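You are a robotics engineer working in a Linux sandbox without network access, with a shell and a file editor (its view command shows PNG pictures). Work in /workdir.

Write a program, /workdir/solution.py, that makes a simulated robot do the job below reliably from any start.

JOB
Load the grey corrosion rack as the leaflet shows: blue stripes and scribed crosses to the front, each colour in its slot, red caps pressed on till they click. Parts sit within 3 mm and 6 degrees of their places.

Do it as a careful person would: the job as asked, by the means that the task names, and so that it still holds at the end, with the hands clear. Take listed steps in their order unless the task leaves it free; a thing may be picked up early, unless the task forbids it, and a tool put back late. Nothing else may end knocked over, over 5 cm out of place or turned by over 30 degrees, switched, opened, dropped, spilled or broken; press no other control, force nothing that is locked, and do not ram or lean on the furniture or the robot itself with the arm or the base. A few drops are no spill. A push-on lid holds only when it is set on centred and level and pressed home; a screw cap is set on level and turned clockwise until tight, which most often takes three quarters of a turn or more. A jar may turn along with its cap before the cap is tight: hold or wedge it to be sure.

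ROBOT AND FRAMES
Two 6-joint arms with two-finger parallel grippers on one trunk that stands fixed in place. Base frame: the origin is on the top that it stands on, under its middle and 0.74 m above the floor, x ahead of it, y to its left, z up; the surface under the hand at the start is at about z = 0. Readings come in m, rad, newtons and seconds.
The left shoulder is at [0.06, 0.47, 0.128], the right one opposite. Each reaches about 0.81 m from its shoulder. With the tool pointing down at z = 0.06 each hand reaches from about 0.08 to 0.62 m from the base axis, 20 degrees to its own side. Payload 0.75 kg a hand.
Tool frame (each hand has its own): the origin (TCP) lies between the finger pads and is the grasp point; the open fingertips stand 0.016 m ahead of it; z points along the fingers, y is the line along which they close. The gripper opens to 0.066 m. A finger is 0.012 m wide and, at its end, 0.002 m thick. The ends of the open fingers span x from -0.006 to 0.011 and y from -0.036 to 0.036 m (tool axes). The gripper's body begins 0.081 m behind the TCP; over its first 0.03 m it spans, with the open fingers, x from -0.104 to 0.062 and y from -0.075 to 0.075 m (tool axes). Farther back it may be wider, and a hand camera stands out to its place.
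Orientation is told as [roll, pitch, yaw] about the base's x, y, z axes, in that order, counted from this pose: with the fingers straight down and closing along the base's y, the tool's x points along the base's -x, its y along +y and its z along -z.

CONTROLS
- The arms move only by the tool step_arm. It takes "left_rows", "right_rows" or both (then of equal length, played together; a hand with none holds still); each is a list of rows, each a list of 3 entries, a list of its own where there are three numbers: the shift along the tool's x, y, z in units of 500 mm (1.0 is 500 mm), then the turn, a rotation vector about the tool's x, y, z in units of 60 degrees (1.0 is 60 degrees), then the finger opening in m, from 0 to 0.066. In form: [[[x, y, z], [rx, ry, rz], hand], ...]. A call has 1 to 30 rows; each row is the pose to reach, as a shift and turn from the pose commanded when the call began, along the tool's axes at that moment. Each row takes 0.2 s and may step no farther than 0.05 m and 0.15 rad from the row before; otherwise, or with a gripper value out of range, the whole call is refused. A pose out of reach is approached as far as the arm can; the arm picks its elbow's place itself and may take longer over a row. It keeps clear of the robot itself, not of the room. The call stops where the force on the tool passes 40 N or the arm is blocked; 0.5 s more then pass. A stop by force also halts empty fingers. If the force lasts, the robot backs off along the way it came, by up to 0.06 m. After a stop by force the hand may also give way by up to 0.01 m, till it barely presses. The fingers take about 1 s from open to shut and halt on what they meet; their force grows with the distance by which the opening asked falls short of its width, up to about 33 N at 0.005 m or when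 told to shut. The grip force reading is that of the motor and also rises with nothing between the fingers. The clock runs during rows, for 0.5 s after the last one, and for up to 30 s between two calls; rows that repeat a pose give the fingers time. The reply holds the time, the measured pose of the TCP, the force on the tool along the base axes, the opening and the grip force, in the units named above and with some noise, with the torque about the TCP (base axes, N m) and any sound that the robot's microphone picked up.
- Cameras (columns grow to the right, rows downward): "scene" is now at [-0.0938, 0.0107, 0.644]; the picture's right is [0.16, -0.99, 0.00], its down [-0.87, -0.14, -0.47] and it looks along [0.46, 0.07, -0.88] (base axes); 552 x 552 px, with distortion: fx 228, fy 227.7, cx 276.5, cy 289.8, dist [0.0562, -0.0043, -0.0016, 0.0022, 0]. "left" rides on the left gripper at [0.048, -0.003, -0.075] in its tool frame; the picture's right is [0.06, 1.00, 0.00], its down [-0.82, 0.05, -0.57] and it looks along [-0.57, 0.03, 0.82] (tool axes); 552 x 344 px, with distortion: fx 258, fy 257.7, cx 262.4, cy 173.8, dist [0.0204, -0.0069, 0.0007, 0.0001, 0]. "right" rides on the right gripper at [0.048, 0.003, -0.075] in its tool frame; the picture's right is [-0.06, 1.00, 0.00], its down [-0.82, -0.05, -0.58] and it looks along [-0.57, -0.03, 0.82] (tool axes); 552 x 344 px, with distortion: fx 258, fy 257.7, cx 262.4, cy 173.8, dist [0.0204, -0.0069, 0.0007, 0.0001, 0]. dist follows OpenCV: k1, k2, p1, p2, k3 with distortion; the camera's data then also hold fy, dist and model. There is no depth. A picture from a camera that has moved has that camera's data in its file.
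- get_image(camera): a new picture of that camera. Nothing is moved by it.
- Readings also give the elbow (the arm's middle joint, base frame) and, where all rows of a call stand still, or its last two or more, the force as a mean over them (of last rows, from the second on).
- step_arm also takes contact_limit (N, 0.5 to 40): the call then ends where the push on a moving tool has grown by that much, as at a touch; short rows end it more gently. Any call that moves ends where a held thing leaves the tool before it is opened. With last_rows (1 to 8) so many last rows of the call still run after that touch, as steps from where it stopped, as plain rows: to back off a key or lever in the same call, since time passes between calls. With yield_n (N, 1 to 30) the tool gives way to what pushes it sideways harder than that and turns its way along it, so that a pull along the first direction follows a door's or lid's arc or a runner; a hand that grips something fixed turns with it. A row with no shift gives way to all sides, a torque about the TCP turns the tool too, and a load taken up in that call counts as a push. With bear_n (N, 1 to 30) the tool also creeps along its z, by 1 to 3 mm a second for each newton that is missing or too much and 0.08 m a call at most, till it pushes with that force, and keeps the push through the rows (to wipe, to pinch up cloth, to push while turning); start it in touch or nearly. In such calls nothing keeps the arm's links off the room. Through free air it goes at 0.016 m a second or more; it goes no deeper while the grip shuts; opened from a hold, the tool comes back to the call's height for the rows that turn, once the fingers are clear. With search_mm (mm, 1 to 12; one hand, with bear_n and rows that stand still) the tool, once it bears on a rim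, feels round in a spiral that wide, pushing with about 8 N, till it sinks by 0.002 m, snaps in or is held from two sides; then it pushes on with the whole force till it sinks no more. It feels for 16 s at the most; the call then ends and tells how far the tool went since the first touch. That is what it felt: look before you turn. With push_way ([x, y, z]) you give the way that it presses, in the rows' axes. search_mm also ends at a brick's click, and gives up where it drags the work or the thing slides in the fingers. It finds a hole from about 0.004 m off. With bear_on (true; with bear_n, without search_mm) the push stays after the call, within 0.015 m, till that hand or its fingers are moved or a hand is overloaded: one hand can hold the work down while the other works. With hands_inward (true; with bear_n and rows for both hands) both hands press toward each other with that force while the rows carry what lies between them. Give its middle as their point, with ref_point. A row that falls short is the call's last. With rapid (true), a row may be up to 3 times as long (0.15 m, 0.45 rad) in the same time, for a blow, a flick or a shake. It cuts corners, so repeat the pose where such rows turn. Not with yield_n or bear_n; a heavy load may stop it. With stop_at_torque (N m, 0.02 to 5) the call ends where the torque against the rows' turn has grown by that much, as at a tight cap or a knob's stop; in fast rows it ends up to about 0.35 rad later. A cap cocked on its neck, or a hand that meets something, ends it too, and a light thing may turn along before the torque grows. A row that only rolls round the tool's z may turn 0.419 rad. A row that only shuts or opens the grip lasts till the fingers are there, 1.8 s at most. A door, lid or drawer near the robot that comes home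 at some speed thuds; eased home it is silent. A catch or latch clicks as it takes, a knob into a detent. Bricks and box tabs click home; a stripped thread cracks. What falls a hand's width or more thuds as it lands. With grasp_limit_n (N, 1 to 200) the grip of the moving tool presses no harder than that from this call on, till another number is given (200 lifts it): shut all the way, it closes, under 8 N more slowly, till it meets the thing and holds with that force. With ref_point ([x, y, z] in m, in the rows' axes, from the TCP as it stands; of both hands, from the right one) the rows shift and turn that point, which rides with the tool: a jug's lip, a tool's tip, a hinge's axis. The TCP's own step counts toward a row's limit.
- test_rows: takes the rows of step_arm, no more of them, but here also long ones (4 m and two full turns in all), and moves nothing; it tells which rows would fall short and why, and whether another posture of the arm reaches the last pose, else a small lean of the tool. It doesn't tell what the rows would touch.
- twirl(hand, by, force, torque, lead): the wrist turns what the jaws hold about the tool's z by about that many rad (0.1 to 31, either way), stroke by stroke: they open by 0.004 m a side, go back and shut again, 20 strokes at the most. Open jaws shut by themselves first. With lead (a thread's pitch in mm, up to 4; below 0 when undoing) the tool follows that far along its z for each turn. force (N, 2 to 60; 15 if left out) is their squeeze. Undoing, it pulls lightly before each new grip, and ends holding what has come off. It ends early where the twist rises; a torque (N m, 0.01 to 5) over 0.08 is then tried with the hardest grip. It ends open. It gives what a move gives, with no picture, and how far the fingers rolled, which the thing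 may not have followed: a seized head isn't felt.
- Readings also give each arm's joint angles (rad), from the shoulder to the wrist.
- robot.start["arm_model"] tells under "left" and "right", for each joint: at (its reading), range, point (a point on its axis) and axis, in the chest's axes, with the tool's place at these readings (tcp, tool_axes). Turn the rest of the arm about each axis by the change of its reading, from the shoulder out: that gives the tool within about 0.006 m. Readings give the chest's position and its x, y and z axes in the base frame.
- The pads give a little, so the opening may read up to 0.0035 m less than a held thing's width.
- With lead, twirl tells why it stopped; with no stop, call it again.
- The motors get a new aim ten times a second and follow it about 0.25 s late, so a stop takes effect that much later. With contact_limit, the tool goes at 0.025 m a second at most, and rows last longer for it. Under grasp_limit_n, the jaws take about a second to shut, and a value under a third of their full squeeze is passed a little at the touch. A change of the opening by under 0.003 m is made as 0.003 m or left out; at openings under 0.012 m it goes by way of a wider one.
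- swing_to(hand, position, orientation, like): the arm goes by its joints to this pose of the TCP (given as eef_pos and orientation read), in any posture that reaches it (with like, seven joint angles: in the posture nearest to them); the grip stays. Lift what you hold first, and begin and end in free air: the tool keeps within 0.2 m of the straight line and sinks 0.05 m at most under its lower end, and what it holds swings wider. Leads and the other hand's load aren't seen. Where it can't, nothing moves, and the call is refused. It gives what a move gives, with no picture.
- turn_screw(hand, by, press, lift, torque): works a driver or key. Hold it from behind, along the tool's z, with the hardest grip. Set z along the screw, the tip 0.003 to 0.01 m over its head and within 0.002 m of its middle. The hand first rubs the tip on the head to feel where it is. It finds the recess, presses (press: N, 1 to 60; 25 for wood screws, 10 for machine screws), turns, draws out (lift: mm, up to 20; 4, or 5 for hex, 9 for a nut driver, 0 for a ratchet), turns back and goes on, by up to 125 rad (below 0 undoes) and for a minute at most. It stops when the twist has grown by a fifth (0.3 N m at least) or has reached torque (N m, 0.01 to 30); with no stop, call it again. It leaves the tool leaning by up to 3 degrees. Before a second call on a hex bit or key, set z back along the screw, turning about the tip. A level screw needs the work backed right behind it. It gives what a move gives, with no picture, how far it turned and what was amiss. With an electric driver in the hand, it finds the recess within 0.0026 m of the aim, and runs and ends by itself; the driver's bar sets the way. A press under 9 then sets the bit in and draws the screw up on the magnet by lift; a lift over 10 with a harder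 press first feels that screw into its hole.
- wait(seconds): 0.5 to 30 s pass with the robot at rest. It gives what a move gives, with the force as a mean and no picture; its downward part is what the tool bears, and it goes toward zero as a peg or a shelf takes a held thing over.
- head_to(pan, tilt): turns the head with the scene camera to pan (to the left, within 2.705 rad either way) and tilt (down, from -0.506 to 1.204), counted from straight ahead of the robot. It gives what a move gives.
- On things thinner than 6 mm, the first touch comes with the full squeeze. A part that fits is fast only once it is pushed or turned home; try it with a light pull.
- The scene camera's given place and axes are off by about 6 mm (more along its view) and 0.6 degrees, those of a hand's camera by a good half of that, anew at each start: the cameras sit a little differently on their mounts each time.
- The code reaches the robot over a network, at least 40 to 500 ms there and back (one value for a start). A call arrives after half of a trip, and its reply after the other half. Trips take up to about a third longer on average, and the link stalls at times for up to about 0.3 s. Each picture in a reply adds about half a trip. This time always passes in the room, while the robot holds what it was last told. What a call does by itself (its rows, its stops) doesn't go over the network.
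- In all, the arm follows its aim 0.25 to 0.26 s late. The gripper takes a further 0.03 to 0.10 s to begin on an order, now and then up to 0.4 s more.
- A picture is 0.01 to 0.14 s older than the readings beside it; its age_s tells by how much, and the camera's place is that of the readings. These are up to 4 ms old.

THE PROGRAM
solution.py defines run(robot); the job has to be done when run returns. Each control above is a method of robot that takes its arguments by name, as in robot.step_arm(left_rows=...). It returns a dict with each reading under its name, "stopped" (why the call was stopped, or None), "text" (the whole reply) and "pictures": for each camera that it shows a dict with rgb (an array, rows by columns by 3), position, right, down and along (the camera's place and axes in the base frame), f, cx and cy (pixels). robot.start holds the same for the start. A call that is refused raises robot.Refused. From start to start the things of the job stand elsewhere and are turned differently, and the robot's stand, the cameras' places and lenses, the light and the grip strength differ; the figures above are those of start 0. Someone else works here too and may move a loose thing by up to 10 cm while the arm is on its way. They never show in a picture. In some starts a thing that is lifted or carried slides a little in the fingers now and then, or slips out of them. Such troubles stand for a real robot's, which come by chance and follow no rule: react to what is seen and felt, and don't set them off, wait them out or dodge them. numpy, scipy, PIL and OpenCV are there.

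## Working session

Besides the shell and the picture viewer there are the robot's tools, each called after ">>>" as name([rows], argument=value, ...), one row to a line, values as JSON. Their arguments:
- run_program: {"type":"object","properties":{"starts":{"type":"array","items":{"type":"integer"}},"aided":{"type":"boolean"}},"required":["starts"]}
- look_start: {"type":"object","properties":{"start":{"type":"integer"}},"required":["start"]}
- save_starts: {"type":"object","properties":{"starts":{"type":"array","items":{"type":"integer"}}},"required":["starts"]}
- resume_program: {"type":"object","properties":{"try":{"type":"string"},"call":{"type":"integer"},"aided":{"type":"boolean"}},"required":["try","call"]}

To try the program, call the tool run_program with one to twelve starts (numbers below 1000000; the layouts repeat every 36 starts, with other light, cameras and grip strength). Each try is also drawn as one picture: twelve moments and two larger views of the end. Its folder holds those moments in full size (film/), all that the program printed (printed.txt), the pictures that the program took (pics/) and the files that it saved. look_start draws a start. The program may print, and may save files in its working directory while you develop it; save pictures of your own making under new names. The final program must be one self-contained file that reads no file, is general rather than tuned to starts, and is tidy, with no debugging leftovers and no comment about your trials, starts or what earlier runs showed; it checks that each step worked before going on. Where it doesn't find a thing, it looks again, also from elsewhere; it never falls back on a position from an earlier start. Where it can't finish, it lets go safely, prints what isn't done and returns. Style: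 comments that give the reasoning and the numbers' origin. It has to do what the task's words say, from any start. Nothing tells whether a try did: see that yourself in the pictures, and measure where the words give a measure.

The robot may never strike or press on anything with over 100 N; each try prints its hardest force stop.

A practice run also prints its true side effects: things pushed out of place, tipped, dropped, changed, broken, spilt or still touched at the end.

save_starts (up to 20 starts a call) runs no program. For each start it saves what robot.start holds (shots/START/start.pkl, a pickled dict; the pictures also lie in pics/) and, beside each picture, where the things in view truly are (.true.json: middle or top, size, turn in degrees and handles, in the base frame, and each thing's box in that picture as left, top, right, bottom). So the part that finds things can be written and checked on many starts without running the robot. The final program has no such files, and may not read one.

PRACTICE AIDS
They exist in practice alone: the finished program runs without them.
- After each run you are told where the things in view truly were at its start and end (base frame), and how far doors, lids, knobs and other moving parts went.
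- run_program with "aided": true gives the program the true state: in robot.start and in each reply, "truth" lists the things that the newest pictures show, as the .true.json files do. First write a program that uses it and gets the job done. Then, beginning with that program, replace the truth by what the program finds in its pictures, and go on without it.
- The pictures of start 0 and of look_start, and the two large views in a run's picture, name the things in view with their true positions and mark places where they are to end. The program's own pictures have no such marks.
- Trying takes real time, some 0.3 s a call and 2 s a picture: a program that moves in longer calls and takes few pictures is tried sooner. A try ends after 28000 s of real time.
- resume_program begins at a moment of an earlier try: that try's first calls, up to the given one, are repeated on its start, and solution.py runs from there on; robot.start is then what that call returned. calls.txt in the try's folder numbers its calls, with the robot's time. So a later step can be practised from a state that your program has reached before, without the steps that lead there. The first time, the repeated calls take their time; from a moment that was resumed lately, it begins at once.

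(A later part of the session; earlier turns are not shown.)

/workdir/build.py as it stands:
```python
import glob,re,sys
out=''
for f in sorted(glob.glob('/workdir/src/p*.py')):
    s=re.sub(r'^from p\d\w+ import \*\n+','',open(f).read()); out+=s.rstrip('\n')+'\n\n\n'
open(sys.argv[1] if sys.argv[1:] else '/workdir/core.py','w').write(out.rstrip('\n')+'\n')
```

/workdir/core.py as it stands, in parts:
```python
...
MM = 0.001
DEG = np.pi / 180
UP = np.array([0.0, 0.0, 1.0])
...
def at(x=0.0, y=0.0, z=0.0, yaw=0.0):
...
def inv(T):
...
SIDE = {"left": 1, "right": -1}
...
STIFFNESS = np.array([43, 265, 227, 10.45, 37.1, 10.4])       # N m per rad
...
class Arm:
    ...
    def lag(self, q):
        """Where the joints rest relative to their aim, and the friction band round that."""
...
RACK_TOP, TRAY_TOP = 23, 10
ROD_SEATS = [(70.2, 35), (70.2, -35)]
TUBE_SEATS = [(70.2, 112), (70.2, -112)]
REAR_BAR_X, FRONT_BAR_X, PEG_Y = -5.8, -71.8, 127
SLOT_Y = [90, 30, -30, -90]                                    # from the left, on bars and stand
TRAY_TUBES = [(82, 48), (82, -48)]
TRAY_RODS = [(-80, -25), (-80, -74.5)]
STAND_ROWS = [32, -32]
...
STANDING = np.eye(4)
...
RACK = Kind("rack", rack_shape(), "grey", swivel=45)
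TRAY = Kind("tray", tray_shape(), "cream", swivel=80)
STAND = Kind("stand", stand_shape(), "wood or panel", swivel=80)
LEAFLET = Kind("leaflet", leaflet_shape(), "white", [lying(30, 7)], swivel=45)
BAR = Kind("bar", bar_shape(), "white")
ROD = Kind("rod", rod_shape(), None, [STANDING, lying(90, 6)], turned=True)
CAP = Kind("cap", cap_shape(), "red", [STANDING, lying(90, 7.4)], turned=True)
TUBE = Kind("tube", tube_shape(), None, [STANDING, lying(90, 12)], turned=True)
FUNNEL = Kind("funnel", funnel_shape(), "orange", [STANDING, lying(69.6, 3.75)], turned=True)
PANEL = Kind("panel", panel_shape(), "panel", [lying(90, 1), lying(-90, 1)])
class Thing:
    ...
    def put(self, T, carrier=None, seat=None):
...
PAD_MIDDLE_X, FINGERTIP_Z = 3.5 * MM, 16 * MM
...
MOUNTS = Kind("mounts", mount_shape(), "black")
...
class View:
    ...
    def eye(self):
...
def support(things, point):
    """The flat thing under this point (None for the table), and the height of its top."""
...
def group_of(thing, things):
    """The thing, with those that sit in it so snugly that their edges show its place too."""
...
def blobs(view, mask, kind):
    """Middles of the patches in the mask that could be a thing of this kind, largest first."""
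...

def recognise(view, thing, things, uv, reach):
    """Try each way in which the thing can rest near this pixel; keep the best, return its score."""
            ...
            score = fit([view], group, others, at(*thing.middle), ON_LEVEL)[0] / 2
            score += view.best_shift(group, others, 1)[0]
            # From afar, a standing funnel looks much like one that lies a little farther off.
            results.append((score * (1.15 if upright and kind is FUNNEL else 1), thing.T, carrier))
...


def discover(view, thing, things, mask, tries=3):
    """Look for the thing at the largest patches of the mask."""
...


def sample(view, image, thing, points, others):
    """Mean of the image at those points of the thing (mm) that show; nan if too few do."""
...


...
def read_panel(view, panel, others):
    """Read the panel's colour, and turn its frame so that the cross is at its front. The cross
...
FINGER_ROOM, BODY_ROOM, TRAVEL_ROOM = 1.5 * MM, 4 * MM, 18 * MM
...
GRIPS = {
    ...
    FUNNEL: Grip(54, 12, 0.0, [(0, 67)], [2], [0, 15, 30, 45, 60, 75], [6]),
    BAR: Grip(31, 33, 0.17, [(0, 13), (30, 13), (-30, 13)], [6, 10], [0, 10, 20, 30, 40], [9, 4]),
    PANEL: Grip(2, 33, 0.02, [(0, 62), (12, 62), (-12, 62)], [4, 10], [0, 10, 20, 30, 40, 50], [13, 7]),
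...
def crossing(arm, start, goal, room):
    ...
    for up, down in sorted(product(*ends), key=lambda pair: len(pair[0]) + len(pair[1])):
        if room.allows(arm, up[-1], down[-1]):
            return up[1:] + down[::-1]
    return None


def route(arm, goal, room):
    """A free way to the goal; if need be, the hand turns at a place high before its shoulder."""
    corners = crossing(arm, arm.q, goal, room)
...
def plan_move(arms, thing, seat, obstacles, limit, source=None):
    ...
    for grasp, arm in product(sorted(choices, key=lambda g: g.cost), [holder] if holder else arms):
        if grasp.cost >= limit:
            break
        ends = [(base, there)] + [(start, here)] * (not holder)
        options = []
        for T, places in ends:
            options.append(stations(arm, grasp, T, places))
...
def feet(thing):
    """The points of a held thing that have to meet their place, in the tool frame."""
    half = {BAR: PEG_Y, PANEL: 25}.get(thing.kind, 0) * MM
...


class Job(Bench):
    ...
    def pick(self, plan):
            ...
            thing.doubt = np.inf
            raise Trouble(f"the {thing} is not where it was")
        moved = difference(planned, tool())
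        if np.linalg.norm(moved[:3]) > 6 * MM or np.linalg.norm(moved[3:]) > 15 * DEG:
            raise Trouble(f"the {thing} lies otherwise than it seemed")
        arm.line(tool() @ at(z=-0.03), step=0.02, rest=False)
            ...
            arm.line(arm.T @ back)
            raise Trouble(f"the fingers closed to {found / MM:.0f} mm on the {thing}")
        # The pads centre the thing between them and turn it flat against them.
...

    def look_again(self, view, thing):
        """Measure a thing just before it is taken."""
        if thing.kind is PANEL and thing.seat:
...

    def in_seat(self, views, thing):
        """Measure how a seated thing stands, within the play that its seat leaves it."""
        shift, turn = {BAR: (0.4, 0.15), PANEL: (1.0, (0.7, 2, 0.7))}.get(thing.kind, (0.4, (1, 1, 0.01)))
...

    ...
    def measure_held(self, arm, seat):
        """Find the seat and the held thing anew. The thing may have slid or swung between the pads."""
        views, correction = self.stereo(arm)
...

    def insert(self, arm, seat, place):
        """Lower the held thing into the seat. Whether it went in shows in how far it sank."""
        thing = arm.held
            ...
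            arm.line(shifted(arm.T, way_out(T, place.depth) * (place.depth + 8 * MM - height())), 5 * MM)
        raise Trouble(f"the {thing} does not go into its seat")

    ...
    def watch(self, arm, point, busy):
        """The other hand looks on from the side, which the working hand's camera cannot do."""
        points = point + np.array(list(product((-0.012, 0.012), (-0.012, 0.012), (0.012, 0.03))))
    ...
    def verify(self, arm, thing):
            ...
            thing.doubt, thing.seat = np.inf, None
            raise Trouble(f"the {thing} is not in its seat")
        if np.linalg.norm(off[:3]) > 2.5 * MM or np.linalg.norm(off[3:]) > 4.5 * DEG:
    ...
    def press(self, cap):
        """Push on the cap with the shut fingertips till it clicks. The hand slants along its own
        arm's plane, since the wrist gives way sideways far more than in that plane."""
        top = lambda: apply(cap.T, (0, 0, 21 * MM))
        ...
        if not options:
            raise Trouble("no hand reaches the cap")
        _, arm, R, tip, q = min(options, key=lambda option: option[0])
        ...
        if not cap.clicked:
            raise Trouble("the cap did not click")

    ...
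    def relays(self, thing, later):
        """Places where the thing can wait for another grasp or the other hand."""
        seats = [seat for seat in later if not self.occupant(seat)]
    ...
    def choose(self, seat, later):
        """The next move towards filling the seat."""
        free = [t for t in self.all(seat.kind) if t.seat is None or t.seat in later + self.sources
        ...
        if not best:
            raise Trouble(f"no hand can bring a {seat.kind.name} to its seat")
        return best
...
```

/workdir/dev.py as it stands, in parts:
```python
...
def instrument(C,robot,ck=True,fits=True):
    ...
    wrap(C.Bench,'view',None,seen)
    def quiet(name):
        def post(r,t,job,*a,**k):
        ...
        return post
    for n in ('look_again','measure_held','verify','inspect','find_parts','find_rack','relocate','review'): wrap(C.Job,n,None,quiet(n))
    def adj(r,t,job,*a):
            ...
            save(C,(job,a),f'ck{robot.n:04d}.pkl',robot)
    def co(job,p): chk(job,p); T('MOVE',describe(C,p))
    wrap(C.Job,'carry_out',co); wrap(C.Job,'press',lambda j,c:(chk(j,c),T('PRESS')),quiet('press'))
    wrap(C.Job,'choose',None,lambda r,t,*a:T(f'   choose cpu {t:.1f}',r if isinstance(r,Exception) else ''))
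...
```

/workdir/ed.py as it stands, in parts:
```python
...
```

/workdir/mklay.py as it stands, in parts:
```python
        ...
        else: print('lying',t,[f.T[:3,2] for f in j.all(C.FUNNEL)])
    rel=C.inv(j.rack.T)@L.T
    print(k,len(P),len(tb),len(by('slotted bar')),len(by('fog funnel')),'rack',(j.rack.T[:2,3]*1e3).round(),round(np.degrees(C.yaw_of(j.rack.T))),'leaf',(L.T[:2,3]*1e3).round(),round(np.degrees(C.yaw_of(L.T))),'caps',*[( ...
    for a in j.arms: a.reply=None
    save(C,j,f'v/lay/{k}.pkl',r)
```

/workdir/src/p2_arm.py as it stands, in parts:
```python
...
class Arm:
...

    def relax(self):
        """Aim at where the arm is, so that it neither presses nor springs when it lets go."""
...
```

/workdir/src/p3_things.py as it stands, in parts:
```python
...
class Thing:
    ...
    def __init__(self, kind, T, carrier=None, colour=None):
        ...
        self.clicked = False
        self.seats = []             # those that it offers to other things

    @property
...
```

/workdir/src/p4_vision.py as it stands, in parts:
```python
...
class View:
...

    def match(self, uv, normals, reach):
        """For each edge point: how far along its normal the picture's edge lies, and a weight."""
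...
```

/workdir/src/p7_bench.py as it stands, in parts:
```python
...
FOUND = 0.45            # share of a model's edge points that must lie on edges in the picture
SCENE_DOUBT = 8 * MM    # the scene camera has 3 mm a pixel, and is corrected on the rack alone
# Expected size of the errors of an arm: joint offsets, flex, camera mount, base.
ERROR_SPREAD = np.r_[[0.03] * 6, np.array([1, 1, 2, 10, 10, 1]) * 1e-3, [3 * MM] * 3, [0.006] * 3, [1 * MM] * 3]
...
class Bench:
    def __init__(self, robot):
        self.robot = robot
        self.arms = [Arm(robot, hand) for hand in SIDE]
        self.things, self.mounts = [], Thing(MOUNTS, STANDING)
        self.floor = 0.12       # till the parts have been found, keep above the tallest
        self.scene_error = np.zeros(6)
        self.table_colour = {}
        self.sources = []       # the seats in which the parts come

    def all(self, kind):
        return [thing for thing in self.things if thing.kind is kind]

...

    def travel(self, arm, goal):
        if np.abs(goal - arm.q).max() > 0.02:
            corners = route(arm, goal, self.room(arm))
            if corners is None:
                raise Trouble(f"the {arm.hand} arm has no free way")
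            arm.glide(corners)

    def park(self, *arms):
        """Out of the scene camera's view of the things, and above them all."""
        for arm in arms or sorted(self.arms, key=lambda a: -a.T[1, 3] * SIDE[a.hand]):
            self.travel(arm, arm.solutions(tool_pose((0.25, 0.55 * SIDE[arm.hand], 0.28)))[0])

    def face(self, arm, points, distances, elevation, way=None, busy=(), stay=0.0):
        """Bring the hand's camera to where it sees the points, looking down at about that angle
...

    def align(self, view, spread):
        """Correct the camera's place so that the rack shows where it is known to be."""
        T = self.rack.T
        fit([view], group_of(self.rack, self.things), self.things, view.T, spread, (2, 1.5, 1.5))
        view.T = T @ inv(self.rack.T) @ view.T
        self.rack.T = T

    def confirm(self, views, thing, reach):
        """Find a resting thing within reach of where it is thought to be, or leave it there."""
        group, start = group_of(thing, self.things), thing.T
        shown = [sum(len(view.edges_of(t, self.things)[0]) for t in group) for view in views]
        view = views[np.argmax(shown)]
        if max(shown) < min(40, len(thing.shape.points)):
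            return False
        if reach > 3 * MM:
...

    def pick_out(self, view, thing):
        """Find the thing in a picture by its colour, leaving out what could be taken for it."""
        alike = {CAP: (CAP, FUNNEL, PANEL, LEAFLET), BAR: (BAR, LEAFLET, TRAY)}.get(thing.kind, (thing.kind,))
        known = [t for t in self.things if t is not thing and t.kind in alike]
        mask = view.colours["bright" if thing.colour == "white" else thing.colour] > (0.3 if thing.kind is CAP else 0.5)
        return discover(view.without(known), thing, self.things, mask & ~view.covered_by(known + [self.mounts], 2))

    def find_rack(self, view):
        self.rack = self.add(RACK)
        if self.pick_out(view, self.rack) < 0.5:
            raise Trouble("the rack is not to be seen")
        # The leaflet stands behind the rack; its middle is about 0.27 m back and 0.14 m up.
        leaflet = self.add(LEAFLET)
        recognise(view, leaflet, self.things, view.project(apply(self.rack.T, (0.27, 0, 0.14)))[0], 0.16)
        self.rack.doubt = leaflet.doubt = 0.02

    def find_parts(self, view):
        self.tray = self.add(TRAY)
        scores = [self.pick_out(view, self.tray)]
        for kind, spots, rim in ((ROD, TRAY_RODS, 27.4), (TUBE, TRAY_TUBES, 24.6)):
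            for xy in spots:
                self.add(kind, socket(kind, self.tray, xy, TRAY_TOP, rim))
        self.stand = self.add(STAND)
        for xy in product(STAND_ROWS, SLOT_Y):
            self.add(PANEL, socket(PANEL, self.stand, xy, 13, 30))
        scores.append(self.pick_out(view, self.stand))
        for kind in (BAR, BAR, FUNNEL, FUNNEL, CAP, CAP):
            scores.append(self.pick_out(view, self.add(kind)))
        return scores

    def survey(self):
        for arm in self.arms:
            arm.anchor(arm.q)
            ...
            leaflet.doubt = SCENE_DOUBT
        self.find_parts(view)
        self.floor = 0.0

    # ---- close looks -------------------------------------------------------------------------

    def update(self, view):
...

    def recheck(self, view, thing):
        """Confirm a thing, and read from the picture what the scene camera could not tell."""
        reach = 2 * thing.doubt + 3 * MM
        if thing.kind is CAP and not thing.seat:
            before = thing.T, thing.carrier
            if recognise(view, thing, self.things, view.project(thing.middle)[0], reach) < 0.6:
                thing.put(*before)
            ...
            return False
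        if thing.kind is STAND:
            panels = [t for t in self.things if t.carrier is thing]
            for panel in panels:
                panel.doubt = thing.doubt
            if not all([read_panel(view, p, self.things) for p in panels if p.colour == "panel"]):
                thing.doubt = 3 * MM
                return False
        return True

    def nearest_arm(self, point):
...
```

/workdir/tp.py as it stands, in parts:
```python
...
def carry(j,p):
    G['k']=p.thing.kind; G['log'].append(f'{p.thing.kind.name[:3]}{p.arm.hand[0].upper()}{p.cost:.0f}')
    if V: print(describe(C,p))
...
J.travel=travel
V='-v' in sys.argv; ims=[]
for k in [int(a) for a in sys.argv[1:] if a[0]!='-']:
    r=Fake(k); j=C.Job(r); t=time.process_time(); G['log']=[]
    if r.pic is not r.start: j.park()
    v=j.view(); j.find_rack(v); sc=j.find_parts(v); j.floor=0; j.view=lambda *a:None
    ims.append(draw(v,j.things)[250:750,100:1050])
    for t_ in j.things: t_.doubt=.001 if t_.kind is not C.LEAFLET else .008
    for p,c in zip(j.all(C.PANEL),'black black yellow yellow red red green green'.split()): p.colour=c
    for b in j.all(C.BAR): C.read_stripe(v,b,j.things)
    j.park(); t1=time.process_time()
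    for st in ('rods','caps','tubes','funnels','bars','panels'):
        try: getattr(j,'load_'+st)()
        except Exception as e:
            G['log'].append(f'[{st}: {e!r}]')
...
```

View /workdir/v/a.png

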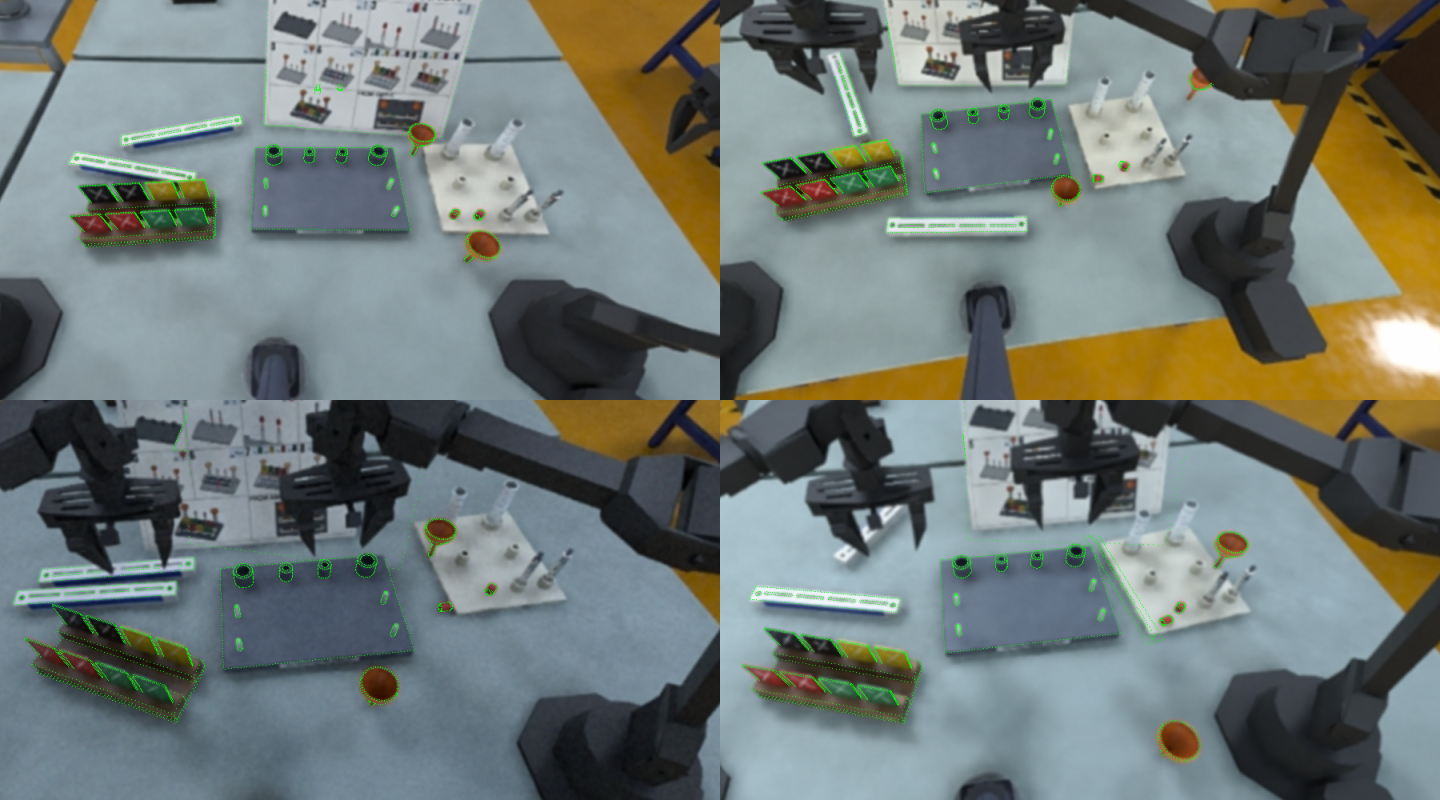

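```bash
cd /workdir && cat > e2.py <<'E'
from ed import *
# ---- p4
sub(4,"    def match(self, uv",'''    def unexplained(self, things):
        """Mask of the sharp edges that none of the things accounts for."""
        flat = [t for t in things if t.kind in (RACK, TRAY)]
        known = self.covered_by([t for t in things + self.limbs if t not in flat], 3).astype(np.uint8)
        for thing in flat:
            for spot in self.edges_of(thing, things)[1]:
                cv2.circle(known, tuple(spot.astype(int).tolist()), 5, 1, -1)
        sharp = (np.sqrt((self.dx ** 2 + self.dy ** 2).mean(-1)) > 5) & (known == 0)
        return cv2.morphologyEx(sharp.astype(np.uint8), cv2.MORPH_CLOSE, np.ones((5, 5))) > 0

    def match(self, uv''')
# ---- p5
sub(5,"def recognise(view",'''def plausibility(view, thing, others):
    """Less than 1 if little of the thing shows, or if it would be stuck in another."""
    edges = len(thing.shape.edges(apply(inv(thing.T), view.eye))[0])
    skin = apply(thing.T, thing.kind.skin)
    stuck = any(other.shape.distance(apply(inv(other.T), skin)).min() < -4 * MM - other.doubt / 2
                for other in others if other.carrier is not thing)
    return min(1, len(view.edges_of(thing, others)[0]) / (0.3 * edges)) * (0.4 if stuck else 1)


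def recognise(view''')
sub(5,"""            score += view.best_shift(group, others, 1)[0]
""","""            score = (score + view.best_shift(group, others, 1)[0]) * plausibility(view, thing, others)
""")
between(5,"def discover(view","def sample(view",'''def discover(view, thing, things, tries=3):
    """Look for the thing at the largest patches of its colour, with all that could be taken for it
    blanked out. Returns a score, pose and carrier for each patch, the best first."""
    alike = {CAP: (FUNNEL, PANEL), BAR: (TRAY,), PANEL: (CAP, FUNNEL, STAND)}.get(thing.kind, ())
    others = [t for t in things if t is not thing and t.carrier is not thing]
    known = [t for t in others if t.kind in (thing.kind, LEAFLET, *alike)]
    if thing.colour:
        mask = view.colours["bright" if thing.kind is BAR else thing.colour] > (0.3 if thing.kind is CAP else 0.5)
    else:
        mask = view.unexplained(others)
    mask &= ~view.covered_by(known + [Thing(MOUNTS, STANDING)], 2)
    view, results = view.without(known), []
    for uv in blobs(view, mask, thing.kind)[:tries]:
        score = recognise(view, thing, things, uv, max(0.6 * thing.shape.radius, 0.012))
        results.append((score, thing.T, thing.carrier))
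    return sorted(results, key=lambda result: -result[0])


''')
sub(3,"""        self.seats = []             # those that it offers to other things
""","""        self.failures = []          # arms and grasps with which a move of it went wrong
""")
# ---- p6
sub(6,"[6, 10], [0, 10, 20, 30, 40], [9, 4]),","[6, 10], [0, 10, 20, 30, 40, 48], [9, 4]),")
sub(6,"""        if grasp.cost >= limit:
            break
        ends""","""        if grasp.cost >= limit:
            break
        grasp = grasp._replace(cost=grasp.cost + sum(
            2.0 for a, local in thing.failures if a is arm and np.allclose(local, grasp.local, atol=0.05)))
        ends""")
sub(6,"""        if room.allows(arm, up[-1], down[-1]):
            return up[1:] + down[::-1]
    return None
""","""        if room.allows(arm, up[-1], down[-1]):
            return up[1:] + down[::-1]
    return None


def escapes(arm, room):
    """Short straight moves that give a hand in a tight place more room, as postures."""
    now = room.spare(arm, arm.q, arm.gap, TRAVEL_ROOM, arm.held)
    for way in (-arm.T[:3, 2], unit(UP - arm.T[:3, 2]), UP, unit(shoulder(arm.hand) + UP * 0.3 - arm.T[:3, 3])):
        path = [arm.q]
        for distance in (0.01, 0.02, 0.035, 0.05, 0.07):
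            path += [q for q in arm.solutions(shifted(arm.T, way * distance), 0.03)
                     if np.abs(q - path[-1]).max() < 0.5][:1]
        spare = [room.spare(arm, q, arm.gap, TRAVEL_ROOM, arm.held) for q in path[1:]]
        if len(spare) == 5 and min(spare) > min(now, 0) - 1 * MM and spare[-1] > now:
            yield path[1:]
""")
# ---- p7
between(7,"    def __init__(self, robot):","    def all(self","""    def __init__(self, robot):
        self.robot = robot
        self.arms = [Arm(robot, hand) for hand in SIDE]
        self.things, self.mounts = [], Thing(MOUNTS, STANDING)
        self.lost = []          # things that are not where they were thought to be
        self.floor = TALLEST    # while some thing's place is unknown, the hands keep above this
        self.scene_error = np.zeros(6)
        self.table_colour = {}
        self.sources = []       # the seats in which the parts come

""")
sub(7,"# Expected size of the errors","TALLEST = 0.12          # a tube in the tray\n# Expected size of the errors")
between(7,"    def travel(self","    def park(self",'''    def travel(self, arm, goal):
        if np.abs(goal - arm.q).max() < 0.02:
            return
        room = self.room(arm)
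        corners = route(arm, goal, room)
        if corners is None:
            arm.follow(next(escapes(arm, room), [arm.q]), rest=False)
            corners = route(arm, goal, room)
        if corners is None:
            raise Trouble(f"the {arm.hand} arm has no free way")
        arm.glide(corners)

''')
sub(7,'''or leave it there."""''','''or leave it there.
        Returns whether it was found, or None if too little of it would show."""''')
sub(7,"""len(thing.shape.points)):
            return False""","""len(thing.shape.points) / 2):
            return None""")
between(7,"    def pick_out(self","    def survey(self",'''    def pick_out(self, view, thing):
        """Find the thing in a scene picture; if it does not show clearly, it counts as lost."""
        score, T, carrier = (discover(view, thing, self.things) or [(0, STANDING, None)])[0]
        thing.put(T, carrier)
        if score < SURE:
            self.lose(thing)
        return score

    def find_rack(self, view):
        self.rack = self.add(RACK)
        if self.pick_out(view, self.rack) < SURE:
            raise Trouble("the rack is not to be seen")
        # The leaflet stands behind the rack; its middle is about 0.27 m back and 0.14 m up.
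        leaflet = self.add(LEAFLET)
        recognise(view, leaflet, self.things, view.project(apply(self.rack.T, (0.27, 0, 0.14)))[0], 0.16)
        self.rack.doubt = leaflet.doubt = 0.02

    def find_parts(self, view):
        self.tray = self.add(TRAY)
        for kind, spots, rim in ((ROD, TRAY_RODS, 27.4), (TUBE, TRAY_TUBES, 24.6)):
            for xy in spots:
                self.add(kind, socket(kind, self.tray, xy, TRAY_TOP, rim))
        scores = [self.pick_out(view, self.tray)]
        self.stand = self.add(STAND)
        for xy in product(STAND_ROWS, SLOT_Y):
            self.add(PANEL, socket(PANEL, self.stand, xy, 13, 30))
        scores.append(self.pick_out(view, self.stand))
        for kind in (BAR, BAR, FUNNEL, FUNNEL, CAP, CAP):
            scores.append(self.pick_out(view, self.add(kind)))
        return scores

''')
sub(7,"SCENE_DOUBT = 8","SURE = 0.65             # score of recognise(): true finds reach 0.8 to 2, chance ones about 0.4\nSCENE_DOUBT = 8")
sub(7,"""        self.find_parts(view)
        self.floor = 0.0
""","""        self.find_parts(view)
        self.floor = 0.0
        if self.lost:
            self.relocate()
""")
sub(7,"""    def recheck(self, view, thing):
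        \"\"\"Confirm a thing, and read from the picture what the scene camera could not tell.\"\"\"
        reach = 2 * thing.doubt + 3 * MM
        if thing.kind is CAP and not thing.seat:
            before = thing.T, thing.carrier
            if recognise(view, thing, self.things, view.project(thing.middle)[0], reach) < 0.6:""","""    def recheck(self, view, thing):
        \"\"\"Confirm a thing, and read from the picture what the scene camera could not tell.\"\"\"
        reach = 2 * thing.doubt + 3 * MM
        if not thing.seat and (thing.kind is CAP or len(thing.kind.rests) > 1 and thing.doubt > SCENE_DOUBT):
            before = thing.T, thing.carrier
            if recognise(view, thing, self.things, view.project(thing.middle)[0], reach) < SURE:""")
sub(7,"""        if thing.kind is STAND:
            panels = [t for t in self.things if t.carrier is thing]
            for panel in panels:
                panel.doubt = thing.doubt
            if not all([read_panel(view, p, self.things) for p in panels if p.colour == "panel"]):
                thing.doubt = 3 * MM
                return False
        return True
""","""        panels = [t for t in group_of(thing, self.things) if t.kind is PANEL]
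        for panel in panels:
            panel.doubt = thing.doubt
        if not all([read_panel(view, p, self.things) for p in panels if p.colour == "panel" or not p.seat]):
            thing.doubt = 3 * MM
            return False
        return True
""")
open(P(7),'a').write('''
    # ---- things that were moved or dropped ---------------------------------------------------

    def lose(self, thing):
        if thing not in self.lost:
            self.lost.append(thing)

    def stayed(self, view, thing):
        """Does the scene picture allow that the thing is still in its place?"""
        T, doubt = thing.T, thing.doubt
        found = self.confirm([view], thing, 0)
        near = np.abs(apply(T, thing.shape.corners) - apply(thing.T, thing.shape.corners)).max() < SCENE_DOUBT
        thing.T, thing.doubt = T, doubt
        return found is None or found and near

    def relocate(self):
        """Look over the whole bench, then closely at each place where a lost thing may be."""
        self.floor = TALLEST
        self.park()
        view = self.view()
        for thing in self.resting():
            if not thing.seat and thing.kind is not LEAFLET and not self.stayed(view, thing):
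                self.lose(thing)
        # Large things first: what stands on one has gone along with it.
        for thing in sorted(self.lost, key=lambda t: -t.shape.radius):
            self.lost.remove(thing)
            if thing not in self.things:
                self.things.append(thing)
            if not self.track_down(view, thing):
                self.things = [t for t in self.things if thing not in (t, t.carrier)]
                self.missing.append(thing)
        self.floor = 0.0

    def track_down(self, scene, thing):
        last, carrier, seat, doubt = thing.T, thing.carrier, thing.seat, thing.doubt
        if doubt < np.inf and self.stayed(scene, thing) and self.inspect(thing):
            thing.failures.append((None, STANDING))
            return True
        middle = thing.middle
        guesses = discover(scene, thing, self.things, 5)
        if thing.kind in (RACK, TRAY, STAND):
            score = recognise(scene, thing, self.things, scene.project(middle)[0], 0.12)
            guesses.append((score, thing.T, None))
        if self.try_guesses(thing, guesses):
            return True
        for step in [(0, 0), (0.1, 0), (-0.1, 0), (0, 0.13), (0, -0.13), (-0.1, 0.13), (-0.1, -0.13)]:
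            spot = np.r_[middle[:2] + step, 0.03]
            arm = self.nearest_arm(spot)
            if self.face(arm, spot[None], (0.26, 0.32), 65):
                if self.try_guesses(thing, discover(self.view(arm), thing, self.things, 5)):
                    return True
        return False

    def try_guesses(self, thing, guesses):
        for score, T, carrier in sorted(guesses, key=lambda guess: -guess[0])[:3]:
            thing.put(T, carrier)
            thing.doubt = 1.5 * SCENE_DOUBT
            if score > 0.7 * SURE and self.inspect(thing):
                return True
        return False
''')
sub(7,"        self.floor = TALLEST    #","        self.missing = []       # and those that could not be found again\n        self.floor = TALLEST    #")
E
python e2.py && cat > src/p8_job.py <<'E'
from p7_bench import *


# ----------------------------------------------------------------------------------------------
# Handling one part
# ----------------------------------------------------------------------------------------------

def feet(thing):
    """The points of a held thing that have to meet their place, in the tool frame."""
    half = {BAR: PEG_Y, PANEL: 25}.get(thing.kind, 0) * MM
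    return apply(thing.local, [(0, half, 0), (0, -half, 0)])


def exceeds(x, shift, turn):
    """Is this difference of poses more than so many mm or degrees?"""
    return np.linalg.norm(x[:3]) > shift * MM or np.linalg.norm(x[3:]) > turn * DEG


class Fitter(Bench):

    # ---- taking ------------------------------------------------------------------------------

    def pick(self, plan):
        arm, thing, grasp, station = plan.arm, plan.thing, plan.grasp, plan.pick
        tool = lambda: thing.T @ station.place.local @ inv(grasp.local)
        back, planned = at(z=-APPROACH), tool()
        arm.fingers(grasp.opening)
        self.travel(arm, arm.solve(tool() @ back, station.q))
        view = self.view(arm)
        self.update(view)
        if not self.look_again(view, thing):
            self.lose(thing.carrier if thing.seat and thing.carrier in (self.tray, self.stand) else thing)
            raise Trouble(f"the {thing} is not where it was")
        if exceeds(difference(planned, tool()), 6, 15):
            raise Trouble(f"the {thing} lies otherwise than it seemed")
        arm.line(tool() @ at(z=-0.03), step=0.02, rest=False)
        arm.settle(tool(), [(0, 0, 0.008)], 1.0 * MM, 1.8 * MM)
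        grip = GRIPS[thing.kind]
        arm.fingers(0.0, grasp_limit_n=grip.force)
        if not arm.grips(grip.width * MM):
            found = arm.gap
            arm.fingers(grasp.opening)
            arm.line(arm.T @ back)
            self.lose(thing)
            raise Trouble(f"the fingers closed to {found / MM:.0f} mm on the {thing}")
        # The pads centre the thing between them and turn it flat against them.
        local = inv(arm.T) @ thing.T @ station.place.local
        off = difference(STANDING, local @ inv(grasp.local)) * (1, 0, 1, 0, 1, 0)
        out = way_out(thing.T, station.place.depth) * (station.place.depth + HOVER)
        thing.put(arm.T @ nudged(STANDING, off) @ grasp.local, arm)
        arm.held, arm.load, arm.release = thing, grip.mass, grasp.opening
        arm.line(shifted(arm.T, out), step=0.008, rest=False)

    def look_again(self, view, thing):
        """Measure a thing just before it is taken."""
        if thing.kind is PANEL and thing.seat:
            self.confirm([view], self.stand if thing.carrier is self.stand else self.rack, 6 * MM)
            return self.in_seat([view], thing) > FOUND
        if not self.confirm([view], thing, 10 * MM):
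            return False
        fit([view], [thing], self.things, at(*thing.middle), spread((3, 3, 0.7), (0.3, 0.3, 5)), (2, 1.5))
        return True

    def in_seat(self, views, thing):
        """Measure how a seated thing stands, within the play that its seat leaves it."""
        shift, turn = {BAR: (0.4, 0.15), PANEL: (1.0, (0.7, 2, 0.7))}.get(thing.kind, (0.4, (1, 1, 0.01)))
        home = thing.T
        return fit(views, [thing], self.things, home @ at(z=thing.seat.home.depth / 2), spread(shift, turn), expected=home)[0]

    # ---- putting -----------------------------------------------------------------------------

    def stereo(self, arm, seat):
        """Pictures from the working hand and the watching one, both tied to what the seat is on."""
        views, base = [self.view(arm), self.view(self.other(arm))], seat.carrier
        while base and base.carrier:
            base = base.carrier
        if base is None:
            return views, STANDING
        if not (self.confirm(views, base, 0) or self.confirm(views, base, 0.03)):
            self.lose(base)
            raise Trouble(f"the {base} is not where it was")
        own = views[0].T
        for view in views:
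            self.align(view, base, spread(0.7, 0.15))
        return views, views[0].T @ inv(own)

    def measure_held(self, arm, seat):
        """Find the seat and the held thing anew. The thing may have slid or swung between the pads."""
        views, correction = self.stereo(arm, seat)
        if seat.carrier and seat.carrier.seat:
            self.in_seat(views, seat.carrier)
        thing, frame = arm.held, correction @ arm.T
        expected = frame @ thing.local
        results = []
        for slide, swing in product((0, 5, 10, -5), (0, 8, -8, 18, -18)):
            thing.T = frame @ pose(rot_y(swing * DEG)) @ inv(frame) @ expected @ at(z=-slide * MM)
            share = fit(views, [thing], self.things, frame, spread((3, 0.5, 3), (0.7, 4, 0.7)), (6, 4, 3, 2, 1.5, 1.5), expected)[0]
            results.append((share, thing.T))
            if share > FOUND + 0.1:
                break
        share, T = max(results, key=lambda result: result[0])
        thing.T = T if share > FOUND - 0.1 else expected
        return share

    def insert(self, arm, seat, place):
        """Lower the held thing into the seat. Whether it went in shows in how far it sank."""
        thing = arm.held

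        def goal(height, aside=(0, 0, 0)):
            T = seat.pose(place.local)
            return shifted(T, way_out(T, place.depth) * height + aside) @ inv(thing.local)

        def height():
            T = seat.pose(place.local)
            return (thing.T[:3, 3] - T[:3, 3]) @ way_out(T, place.depth)

        planned = goal(0)
        tolerance = {FUNNEL: 1.2, CAP: 0.5}.get(thing.kind, 0.7) * MM if place.depth else 2 * MM
        probe = min(place.depth, 9 * MM)
        asides = [(0, 0), (0, 0), (1, 0), (-1, 0), (0, 1), (0, -1)]
        for aside in np.c_[asides, np.zeros(len(asides))] * 1.5 * MM:
            self.measure_held(arm, seat)
            if exceeds(difference(planned, goal(0)), 8, 7):
                raise Trouble(f"the {thing} has slid in the fingers")
            middle = feet(thing).mean(0)
            arm.settle(goal(place.depth + 4.5 * MM, aside), feet(thing), tolerance, 2.5 * MM)
            arm.line(goal(place.depth - probe - 1 * MM, aside), 3 * MM, middle)
            if height() < place.depth - 0.55 * probe + 1 * MM:
                if place.depth > probe + 1 * MM:
                    arm.line(goal(0, aside), 5 * MM, middle)
                if height() < 3 * MM:
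                    self.measure_held(arm, seat)
                    off = difference(seat.pose(place.local), thing.T)
                    if not place.depth or np.hypot(*off[:2]) < 2.5 * MM and off[2] < 3.5 * MM and np.hypot(*off[3:5]) < 5 * DEG:
                        return
            T = seat.pose(place.local)
            arm.line(shifted(arm.T, way_out(T, place.depth) * (place.depth + 8 * MM - height())), 5 * MM)
        raise Trouble(f"the {thing} does not go into its seat")

    def let_go(self, arm, seat, place):
        thing = arm.held
        arm.relax()
        arm.fingers(arm.release)
        arm.held, arm.load = None, 0.0
        if place.depth:
            thing.put(seat.pose(), seat.carrier, seat)
        else:
            thing.put(seat.pose(place.local), seat.carrier)
        thing.doubt = 0.5 * MM if place.depth else 3 * MM
        arm.line(arm.T @ at(z=-APPROACH), rest=False)

    def watch(self, arm, point, busy):
        """The other hand looks on from the side, which the working hand's camera cannot do."""
        points = point + np.array(list(product((-0.012, 0.012), (-0.012, 0.012), (0.012, 0.03))))
        other = self.other(arm)
        if self.face(other, points, (0.27, 0.33), 35, busy=busy, stay=2.0):
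            return True
        self.park(other)
        return False

    def carry_out(self, plan):
        arm, thing, seat, place = plan.arm, plan.thing, plan.seat, plan.put.place
        T = seat.pose(place.local)
        mouth = T[:3, 3] + way_out(T, place.depth) * place.depth
        busy = [q for station in (plan.pick, plan.put) if station for q in ladder(arm, station.q)[::-3]]
        watching = self.watch(arm, mouth, busy + [plan.put.q])
        if plan.pick:
            self.pick(plan)
        T = seat.pose(place.local)
        hover = shifted(T, way_out(T, place.depth) * (place.depth + HOVER)) @ inv(thing.local)
        self.travel(arm, arm.solve(hover, plan.put.q))
        if not watching:
            self.watch(arm, mouth, [plan.put.q])
        arm.clicked = False
        self.insert(arm, seat, place)
        self.let_go(arm, seat, place)
        thing.clicked = arm.clicked
        if place.depth:
            self.verify(self.stereo(arm, seat)[0], thing)

    def verify(self, views, thing):
        """See that a thing sits in its seat. One that is stuck askew gets a seat of its own there,
        from which it can be taken again."""
        seat, home = thing.seat, thing.seat.pose()
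        share = fit(views, [thing], self.things, home @ at(z=seat.home.depth), spread(3, (4, 4, 0.01 if thing.kind.turned else 2)), expected=home)[0]
        off = difference(home @ at(*thing.shape.middle), thing.T @ at(*thing.shape.middle))
        if share < FOUND - 0.1:
            thing.T = home
            self.lose(thing)
            raise Trouble(f"the {thing} is not in its seat")
        if exceeds(off, 2.8, 5):
            thing.seat = Seat(thing.kind, thing.carrier, thing.local, seat.home.depth / MM)
            raise Trouble(f"the {thing} is not home in its seat")

    # ---- pressing a cap home -----------------------------------------------------------------

    def press(self, cap):
        """Push on the cap with the shut fingertips till it clicks. The hand slants along its own
        arm's plane, since the wrist gives way sideways far more than in that plane."""
        top = lambda: apply(cap.T, (0, 0, 21 * MM))
        options = []
        for arm, tilt in product(self.arms, range(0, 60, 5)):
            R = tool_pose(top(), heading(top() - shoulder(arm.hand)), tilt * DEG)[:3, :3]
            tip = np.array([PAD_MIDDLE_X + min(tilt, 5) * MM, 0, FINGERTIP_Z])
            options += [(strain(q) + (tilt / 20) ** 2, arm, R, tip, q)
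                        for q in arm.solutions(pose(R, top() + UP * HOVER - R @ tip))]
        if not options:
            raise Trouble("no hand reaches the cap")
        _, arm, R, tip, q = min(options, key=lambda option: option[0])
        self.watch(arm, top() - UP * 0.03, ladder(arm, q)[::-3] + [q])
        self.travel(arm, q)
        self.in_seat(self.stereo(arm, cap.seat)[0], cap.carrier)
        arm.fingers(0.0, grasp_limit_n=200)
        arm.settle(pose(R, top() + UP * 4 * MM - R @ tip), [tip], 1.0 * MM, 2.5 * MM)
        arm.line(pose(R, top() - UP * 2 * MM - R @ tip), 3 * MM, tip)
        # The springs of the joints give the force: their aims lead by torque over stiffness.
        touch, spot, arm.clicked = arm.q, apply(arm.T, tip), False
        J = jacobian(arm.hand, touch)
        J[:3] += np.cross(J[3:].T, R @ tip).T
        rest, drift, last = touch - arm.lag(touch)[0], np.zeros(6), arm.aim
        for force in (10, 16, 22, 27, 32):
            aim = rest + J[:3].T @ (-force * UP) / STIFFNESS - drift
            arm.send(list(np.linspace(last, aim, 4)[1:]))
            cap.clicked = arm.clicked
            if cap.clicked:
                break
            drift += np.linalg.lstsq(J, np.r_[(apply(arm.T, tip) - spot) * (1, 1, 0), vector_of(arm.T[:3, :3] @ R.T)], rcond=None)[0]
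            last = aim
        arm.send(list(np.linspace(arm.aim, rest, 4)[1:]))
        arm.line(shifted(arm.T, UP * HOVER), rest=False)
        cap.clicked = arm.clicked
        if not cap.clicked:
            raise Trouble("the cap did not click")
E
cat > src/p9_job.py <<'E'
from p8_job import *


# ----------------------------------------------------------------------------------------------
# The job
# ----------------------------------------------------------------------------------------------

# The leaflet's steps 7 and 8, from the left as the robot sees it.
ROWS = {"rear": ("yellow", "green", "black", "red"), "front": ("black", "red", "yellow", "green")}
# A plan's cost is 0 to 4 if it is comfortable. One that costs more than EASY is compared with
# going by way of a relay, whose second move counts as DETOUR.
EASY, HARDEST, DETOUR = 5.0, 18.0, 3.0
ATTEMPTS = 10           # moves and mishaps for one seat before it is given up


class Job(Fitter):
    def __init__(self, robot):
        super().__init__(robot)
        self.seats, self.attempts = {}, Counter()

    def occupant(self, seat):
        return next((thing for thing in self.things if thing.seat is seat), None)

    def done(self, seat):
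        thing = self.occupant(seat)
        return bool(thing) and thing.colour == seat.colour and (thing.clicked or thing.kind is not CAP)

    def steps(self):
        """The leaflet's steps with their seats, as far as these are there yet. A step begins at the
        seat farthest from the parts, so that the nearer ones can serve as relays."""
        def kept(carrier, name, make):
            return self.seats.setdefault((carrier, name), make)

        def far_first(seats, supply):
            return sorted(seats, key=lambda seat: -np.linalg.norm(seat.pose()[:2, 3] - supply.middle[:2]))

        def on(seats, make):
            return [kept(thing, "top", make(thing)) for thing in map(self.occupant, seats) if thing]

        rack = self.rack
        rods = far_first(kept(rack, "rods", [socket(ROD, rack, xy, RACK_TOP, 48.7) for xy in ROD_SEATS]), self.tray)
        tubes = far_first(kept(rack, "tubes", [socket(TUBE, rack, xy, RACK_TOP, 50.8) for xy in TUBE_SEATS]), self.tray)
        bars = kept(rack, "bars", [socket(BAR, rack, (x, 0), RACK_TOP, 51.8) for x in (REAR_BAR_X, FRONT_BAR_X)])
        steps = {"rods": rods, "caps": on(rods, cap_seat), "tubes": tubes,
                 "funnels": on(tubes, funnel_seat), "bars": bars}
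        for (row, colours), bar in zip(ROWS.items(), map(self.occupant, bars)):
            slots = kept(bar, row, [slot(bar, *place) for place in zip(SLOT_Y, colours)]) if bar else []
            steps[f"panels of the {row} row"] = far_first(slots, self.stand)
        return steps

    # ---- deciding ----------------------------------------------------------------------------

    def spots(self, thing):
        """Free places on the rack and the table where the thing can rest, the nearest first."""
        kind, room = thing.kind, Room([t for t in self.obstacles() if t is not thing], -1.0)
        rests = kind.rests[kind is ROD:] if kind is not PANEL else []
        found = []
        for x, y in product(np.arange(0.16, 0.55, 0.04), np.arange(-0.4, 0.41, 0.04)):
            carrier, level = support(self.things, np.array([x, y, 0]))
            for rest, yaw in product(rests, range(0, 360, 45)):
                if yaw == 0 or not kind.turned or rest[2, 2] < 0.9:
                    T = at(x, y, level, yaw * DEG) @ at(*-apply(rest, kind.shape.middle)[:2]) @ rest
                    if room.gap(apply(T, kind.skin) + UP * 0.02 * bool(carrier), 0.015) > 0.014 and (
                            not carrier or support(self.things, T[:3, 3] + (T[:3, 3] - (x, y, 0)))[0] is carrier):
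                        cost = np.hypot(*(self.rack.middle - (x, y, 0))[:2]) + 0.3 * np.hypot(*(thing.middle - (x, y, 0))[:2])
                        found.append((cost + 0.1 * (rest[2, 2] < 0.9), Seat(kind, carrier, inv(carrier.T) @ T if carrier else T, 0)))
        return [seat for _, seat in sorted(found, key=lambda entry: entry[0])]

    def relays(self, thing, later):
        """Places where the thing can wait for another grasp or the other hand."""
        yield from (seat for seat in later + self.sources if seat.kind is thing.kind and not self.occupant(seat))
        spots = self.spots(thing)
        yield from spots[:60:4] + spots[60::max(len(spots) // 25, 1)]

    def choose(self, seat, earlier, later):
        """The next move towards filling the seat."""
        free = [t for t in self.all(seat.kind) if t.seat not in earlier and not any(o.carrier is t for o in self.things)]
        for thing in [self.rack] + [self.stand if t.kind is PANEL and t.seat in self.sources else t for t in free]:
            if thing.doubt > 2 * MM and not isinstance(thing.carrier, Arm) and not self.inspect(thing):
                self.lose(thing)
                raise Trouble(f"the {thing} is not where it was")
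        free = [t for t in free if t.colour == seat.colour]
        held = [arm.held for arm in self.arms if arm.held]
        best, limit = None, HARDEST
        for thing in held or free:
            undoing = DETOUR * (thing.seat in later and self.done(thing.seat))
            plan = thing in free and plan_move(self.arms, thing, seat, self.obstacles(), limit - undoing)
            if plan:
                best, limit = plan, plan.cost + undoing
        for thing in [t for t in held or free if t in free]:
            for relay in self.relays(thing, later) if limit > EASY else ():
                second = plan_move(self.arms, thing, seat, self.obstacles(), limit - DETOUR, relay)
                first = second and plan_move(self.arms, thing, relay, self.obstacles(), limit - DETOUR - second.cost)
                if first:
                    best, limit = first, first.cost + second.cost + DETOUR
                if limit < EASY + DETOUR and best.seat is not seat:
                    break
        best = best or held and self.plan_aside(held[0], later)
        if not best:
            raise Trouble(f"no hand can bring a {seat.kind.name} to its seat")
        return best

    def plan_aside(self, thing, later=()):
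        """A move that gets the thing out of the hand, or out of the way."""
        for limit in (EASY, HARDEST):
            for relay in self.relays(thing, list(later)):
                plan = plan_move(self.arms, thing, relay, self.obstacles(), limit)
                if plan:
                    return plan
        raise Trouble(f"there is no place to put the {thing} down")

    # ---- doing -------------------------------------------------------------------------------

    def advance(self, seat, earlier, later):
        thing = self.occupant(seat)
        if thing and thing.colour == seat.colour:
            return self.press(thing)
        plan = self.plan_aside(thing) if thing else self.choose(seat, earlier, later)
        try:
            self.carry_out(plan)
        except Trouble:
            plan.thing.failures.append((plan.arm, plan.grasp.local))
            raise

    def recover(self):
        """After a mishap: take stock of the hands, and find whatever has gone astray."""
        for arm in self.arms:
            if not arm.anchored:
                arm.anchor(arm.q)
            thing = arm.held
            if thing:
                arm.fingers(0.0)
                if not arm.grips(GRIPS[thing.kind].width * MM):
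                    thing.put(thing.T)
                    thing.doubt, arm.held, arm.load = np.inf, None, 0.0
                    self.things.remove(thing)
                    self.lose(thing)
        if self.lost:
            self.relocate()

    def load(self):
        """Work at the first seat that is not done yet, till none is left."""
        mishap = False
        while True:
            seats = [seat for step in self.steps().values() for seat in step]
            pending = [seat for seat in seats if not self.done(seat) and self.attempts[seat] < ATTEMPTS]
            if not pending:
                return
            seat = pending[0]
            self.attempts[seat] += 1
            k = seats.index(seat)
            try:
                if mishap:
                    self.recover()
                    mishap = False
                else:
                    self.advance(seat, seats[:k], [s for s in seats[k + 1:] if s.kind is seat.kind])
            except Trouble as trouble:
                print(f"{seat.kind.name}: {trouble}")
                mishap = True


def run(robot):
    job = Job(robot)
    job.survey()
    job.load()
    job.park()
E
cat > e2.py <<'E'
from ed import *
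sub(7,"def align(self, view, spread):","def align(self, view, base, spread):")
sub(7,'''so that the rack shows where it is known to be."""
        T = self.rack.T
        fit([view], group_of(self.rack, self.things), self.things, view.T, spread, (2, 1.5, 1.5))
        view.T = T @ inv(self.rack.T) @ view.T
        self.rack.T = T''','''so that the base shows where it is known to be."""
        T = base.T
        fit([view], group_of(base, self.things), self.things, view.T, spread, (2, 1.5, 1.5))
        view.T = T @ inv(base.T) @ view.T
        base.T = T''')
sub(2,"    def relax(self):",'''    def grips(self, width):
        """The pads give, so the opening reads about 1 mm less than the width of what they hold."""
        return abs(self.gap + 0.7 * MM - width) < 2.5 * MM and self.gap > 0.5 * MM

    def relax(self):''')
sub('dev.py',"for n in ('look_again','measure_held','verify','inspect','find_parts','find_rack','relocate','review'): wrap(C.Job,n,None,quiet(n))","for n in ('look_again','measure_held','verify','inspect','find_rack','relocate','review','track_down','try_guesses'): wrap(C.Job,n,None,quiet(n))\n    wrap(C.Job,'advance',chk0); wrap(C.Job,'recover',lambda j:(chk0(j),T('RECOVER')))")
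sub('dev.py',"    def quiet(name):","    def chk0(job,*a): chk(job,*a)\n    def quiet(name):")
sub('dev.py',"def co(job,p): chk(job,p); T('MOVE',describe(C,p))","def co(job,p): T('MOVE',describe(C,p))")
sub('dev.py',"lambda j,c:(chk(j,c),T('PRESS'))","lambda j,c:T('PRESS')")
between('tp.py',"V='-v' in sys.argv",None,'''V='-v' in sys.argv
def inspect(j,t): t.doubt=.001; return True
J.inspect=inspect; J.stereo=lambda *a:(None,None); J.press=lambda j,c:setattr(c,'clicked',True); J.view=lambda *a:None
C.ATTEMPTS=4; C.print=lambda s:G['log'].append(f'[{s}]')
for k in [int(a) for a in sys.argv[1:] if a[0]!='-']:
    r=Fake(k); j=load(C,f'v/lay/{k}.pkl',r); t=time.process_time(); G['log']=[]; j.floor=0; j.lost=[]
    for a in j.arms: ideal(a,a.solutions(C.tool_pose((0.25, 0.55 * C.SIDE[a.hand], 0.28)))[0]); a.anchored=True
    for t_ in j.things: t_.doubt=.001 if t_.kind is not C.LEAFLET else .008
    for p,c in zip(j.all(C.PANEL),'black black yellow yellow red red green green'.split()): p.colour=c
    try: j.load()
    except Exception as e: G['log'].append(repr(e)); V and traceback.print_exc()
    L=G['log']; print(k,*[x for i,x in enumerate(L) if x[0]!='[' or x not in L[:i]],f'cpu {time.process_time()-t:.0f}',flush=True)
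''')
sub('tp.py',"f'{p.thing.kind.name[:3]}{p.arm.hand[0].upper()}{p.cost:.0f}'","f'{p.thing.kind.name[:1]}{p.arm.hand[0].upper()}{p.cost:.0f}'+('*' if not p.put.place.depth else '^' if p.seat in j.sources else '')")
# leaflets hidden at the start: put them at a usual place
sub('mklay.py',"    rel=C.inv(j.rack.T)@L.T\n","""    rel=C.inv(j.rack.T)@L.T
    if rel[0,3]<.15 or abs(rel[1,3])>.13: L.T=j.rack.T@C.at(.165)@C.LEAFLET.rests[0]
    for c,xy in zip(j.all(C.CAP),((-.08,.025),(-.08,.074))):
        if c in j.lost: c.put(j.tray.T@C.at(*xy,.01),j.tray); print('cap lost')
    for f in j.all(C.FUNNEL):
        if f in j.lost and np.allclose(f.T,np.eye(4)): f.put(C.at(.5,-.5))
""")
sub('mklay.py',"""rack',(j.rack.T[:2,3]*1e3).round(),round(np.degrees(C.yaw_of(j.rack.T))),'leaf',(L.T[:2,3]*1e3).round(),round(np.degrees(C.yaw_of(L.T))),'caps',*[(c.local[:3,3]*1e3).round().astype(int).tolist() for c in j.all(C.CAP)],'bars',*[[round(x*1e3) for x in t['centre'][:2]]+[int(t['yaw']+90)] for t in by('slotted bar')],flush=True)""","""lost',*j.lost,'tray off',round(np.linalg.norm((j.tray.T-oldt)[:3,3])*1e3),'stand off',round(np.linalg.norm((j.stand.T-old)[:3,3])*1e3),flush=True,end=' | ')""")
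E
python e2.py && python build.py && (python mklay.py $(seq 0 17) > v/tp0.txt 2>&1 &) ; python mklay.py $(seq 18 35) > v/tp1.txt 2>&1; sleep 15; cat v/tp0.txt v/tp1.txt | sed 's/8 2 2 2//g; s/lost tray/tray/g; s/ off//g'
```

```text
Traceback (most recent call last):
  File "/workdir/mklay.py", line 5, in <module>
    C=load_core('core.py'); os.makedirs('v/lay',exist_ok=True)
  File "/workdir/dev.py", line 9, in load_core
    m=types.ModuleType('core'); sys.modules['core']=m; exec(compile(open(path).read(),path,'exec'),m.__dict__); return m
                                                       ~~~~^^^^^^^^^^^^^^^^^^^^^^^^^^^^^^^^^^^^^^^^^^^^^^^^^^^
  File "core.py", line 1929, in <module>
    class Job(Fitter):
              ^^^^^^
NameError: name 'Fitter' is not defined. Did you mean: 'filter'?
Traceback (most recent call last):
  File "/workdir/mklay.py", line 5, in <module>
    C=load_core('core.py'); os.makedirs('v/lay',exist_ok=True)
  File "/workdir/dev.py", line 9, in load_core
    m=types.ModuleType('core'); sys.modules['core']=m; exec(compile(open(path).read(),path,'exec'),m.__dict__); return m
                                                       ~~~~^^^^^^^^^^^^^^^^^^^^^^^^^^^^^^^^^^^^^^^^^^^^^^^^^^^
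  File "core.py", line 1929, in <module>
    class Job(Fitter):
              ^^^^^^
NameError: name 'Fitter' is not defined. Did you mean: 'filter'?  File "/workdir/e2.py", line 62
    ""","""        if room.allows(arm, up[-1], down[-1]):
        ^^^^^^^^^^^^^^^^^^^^^^^^^^^^^^^^^^^^^^^^^^^^^^^^^
SyntaxError: invalid syntax. Perhaps you forgot a comma?
```

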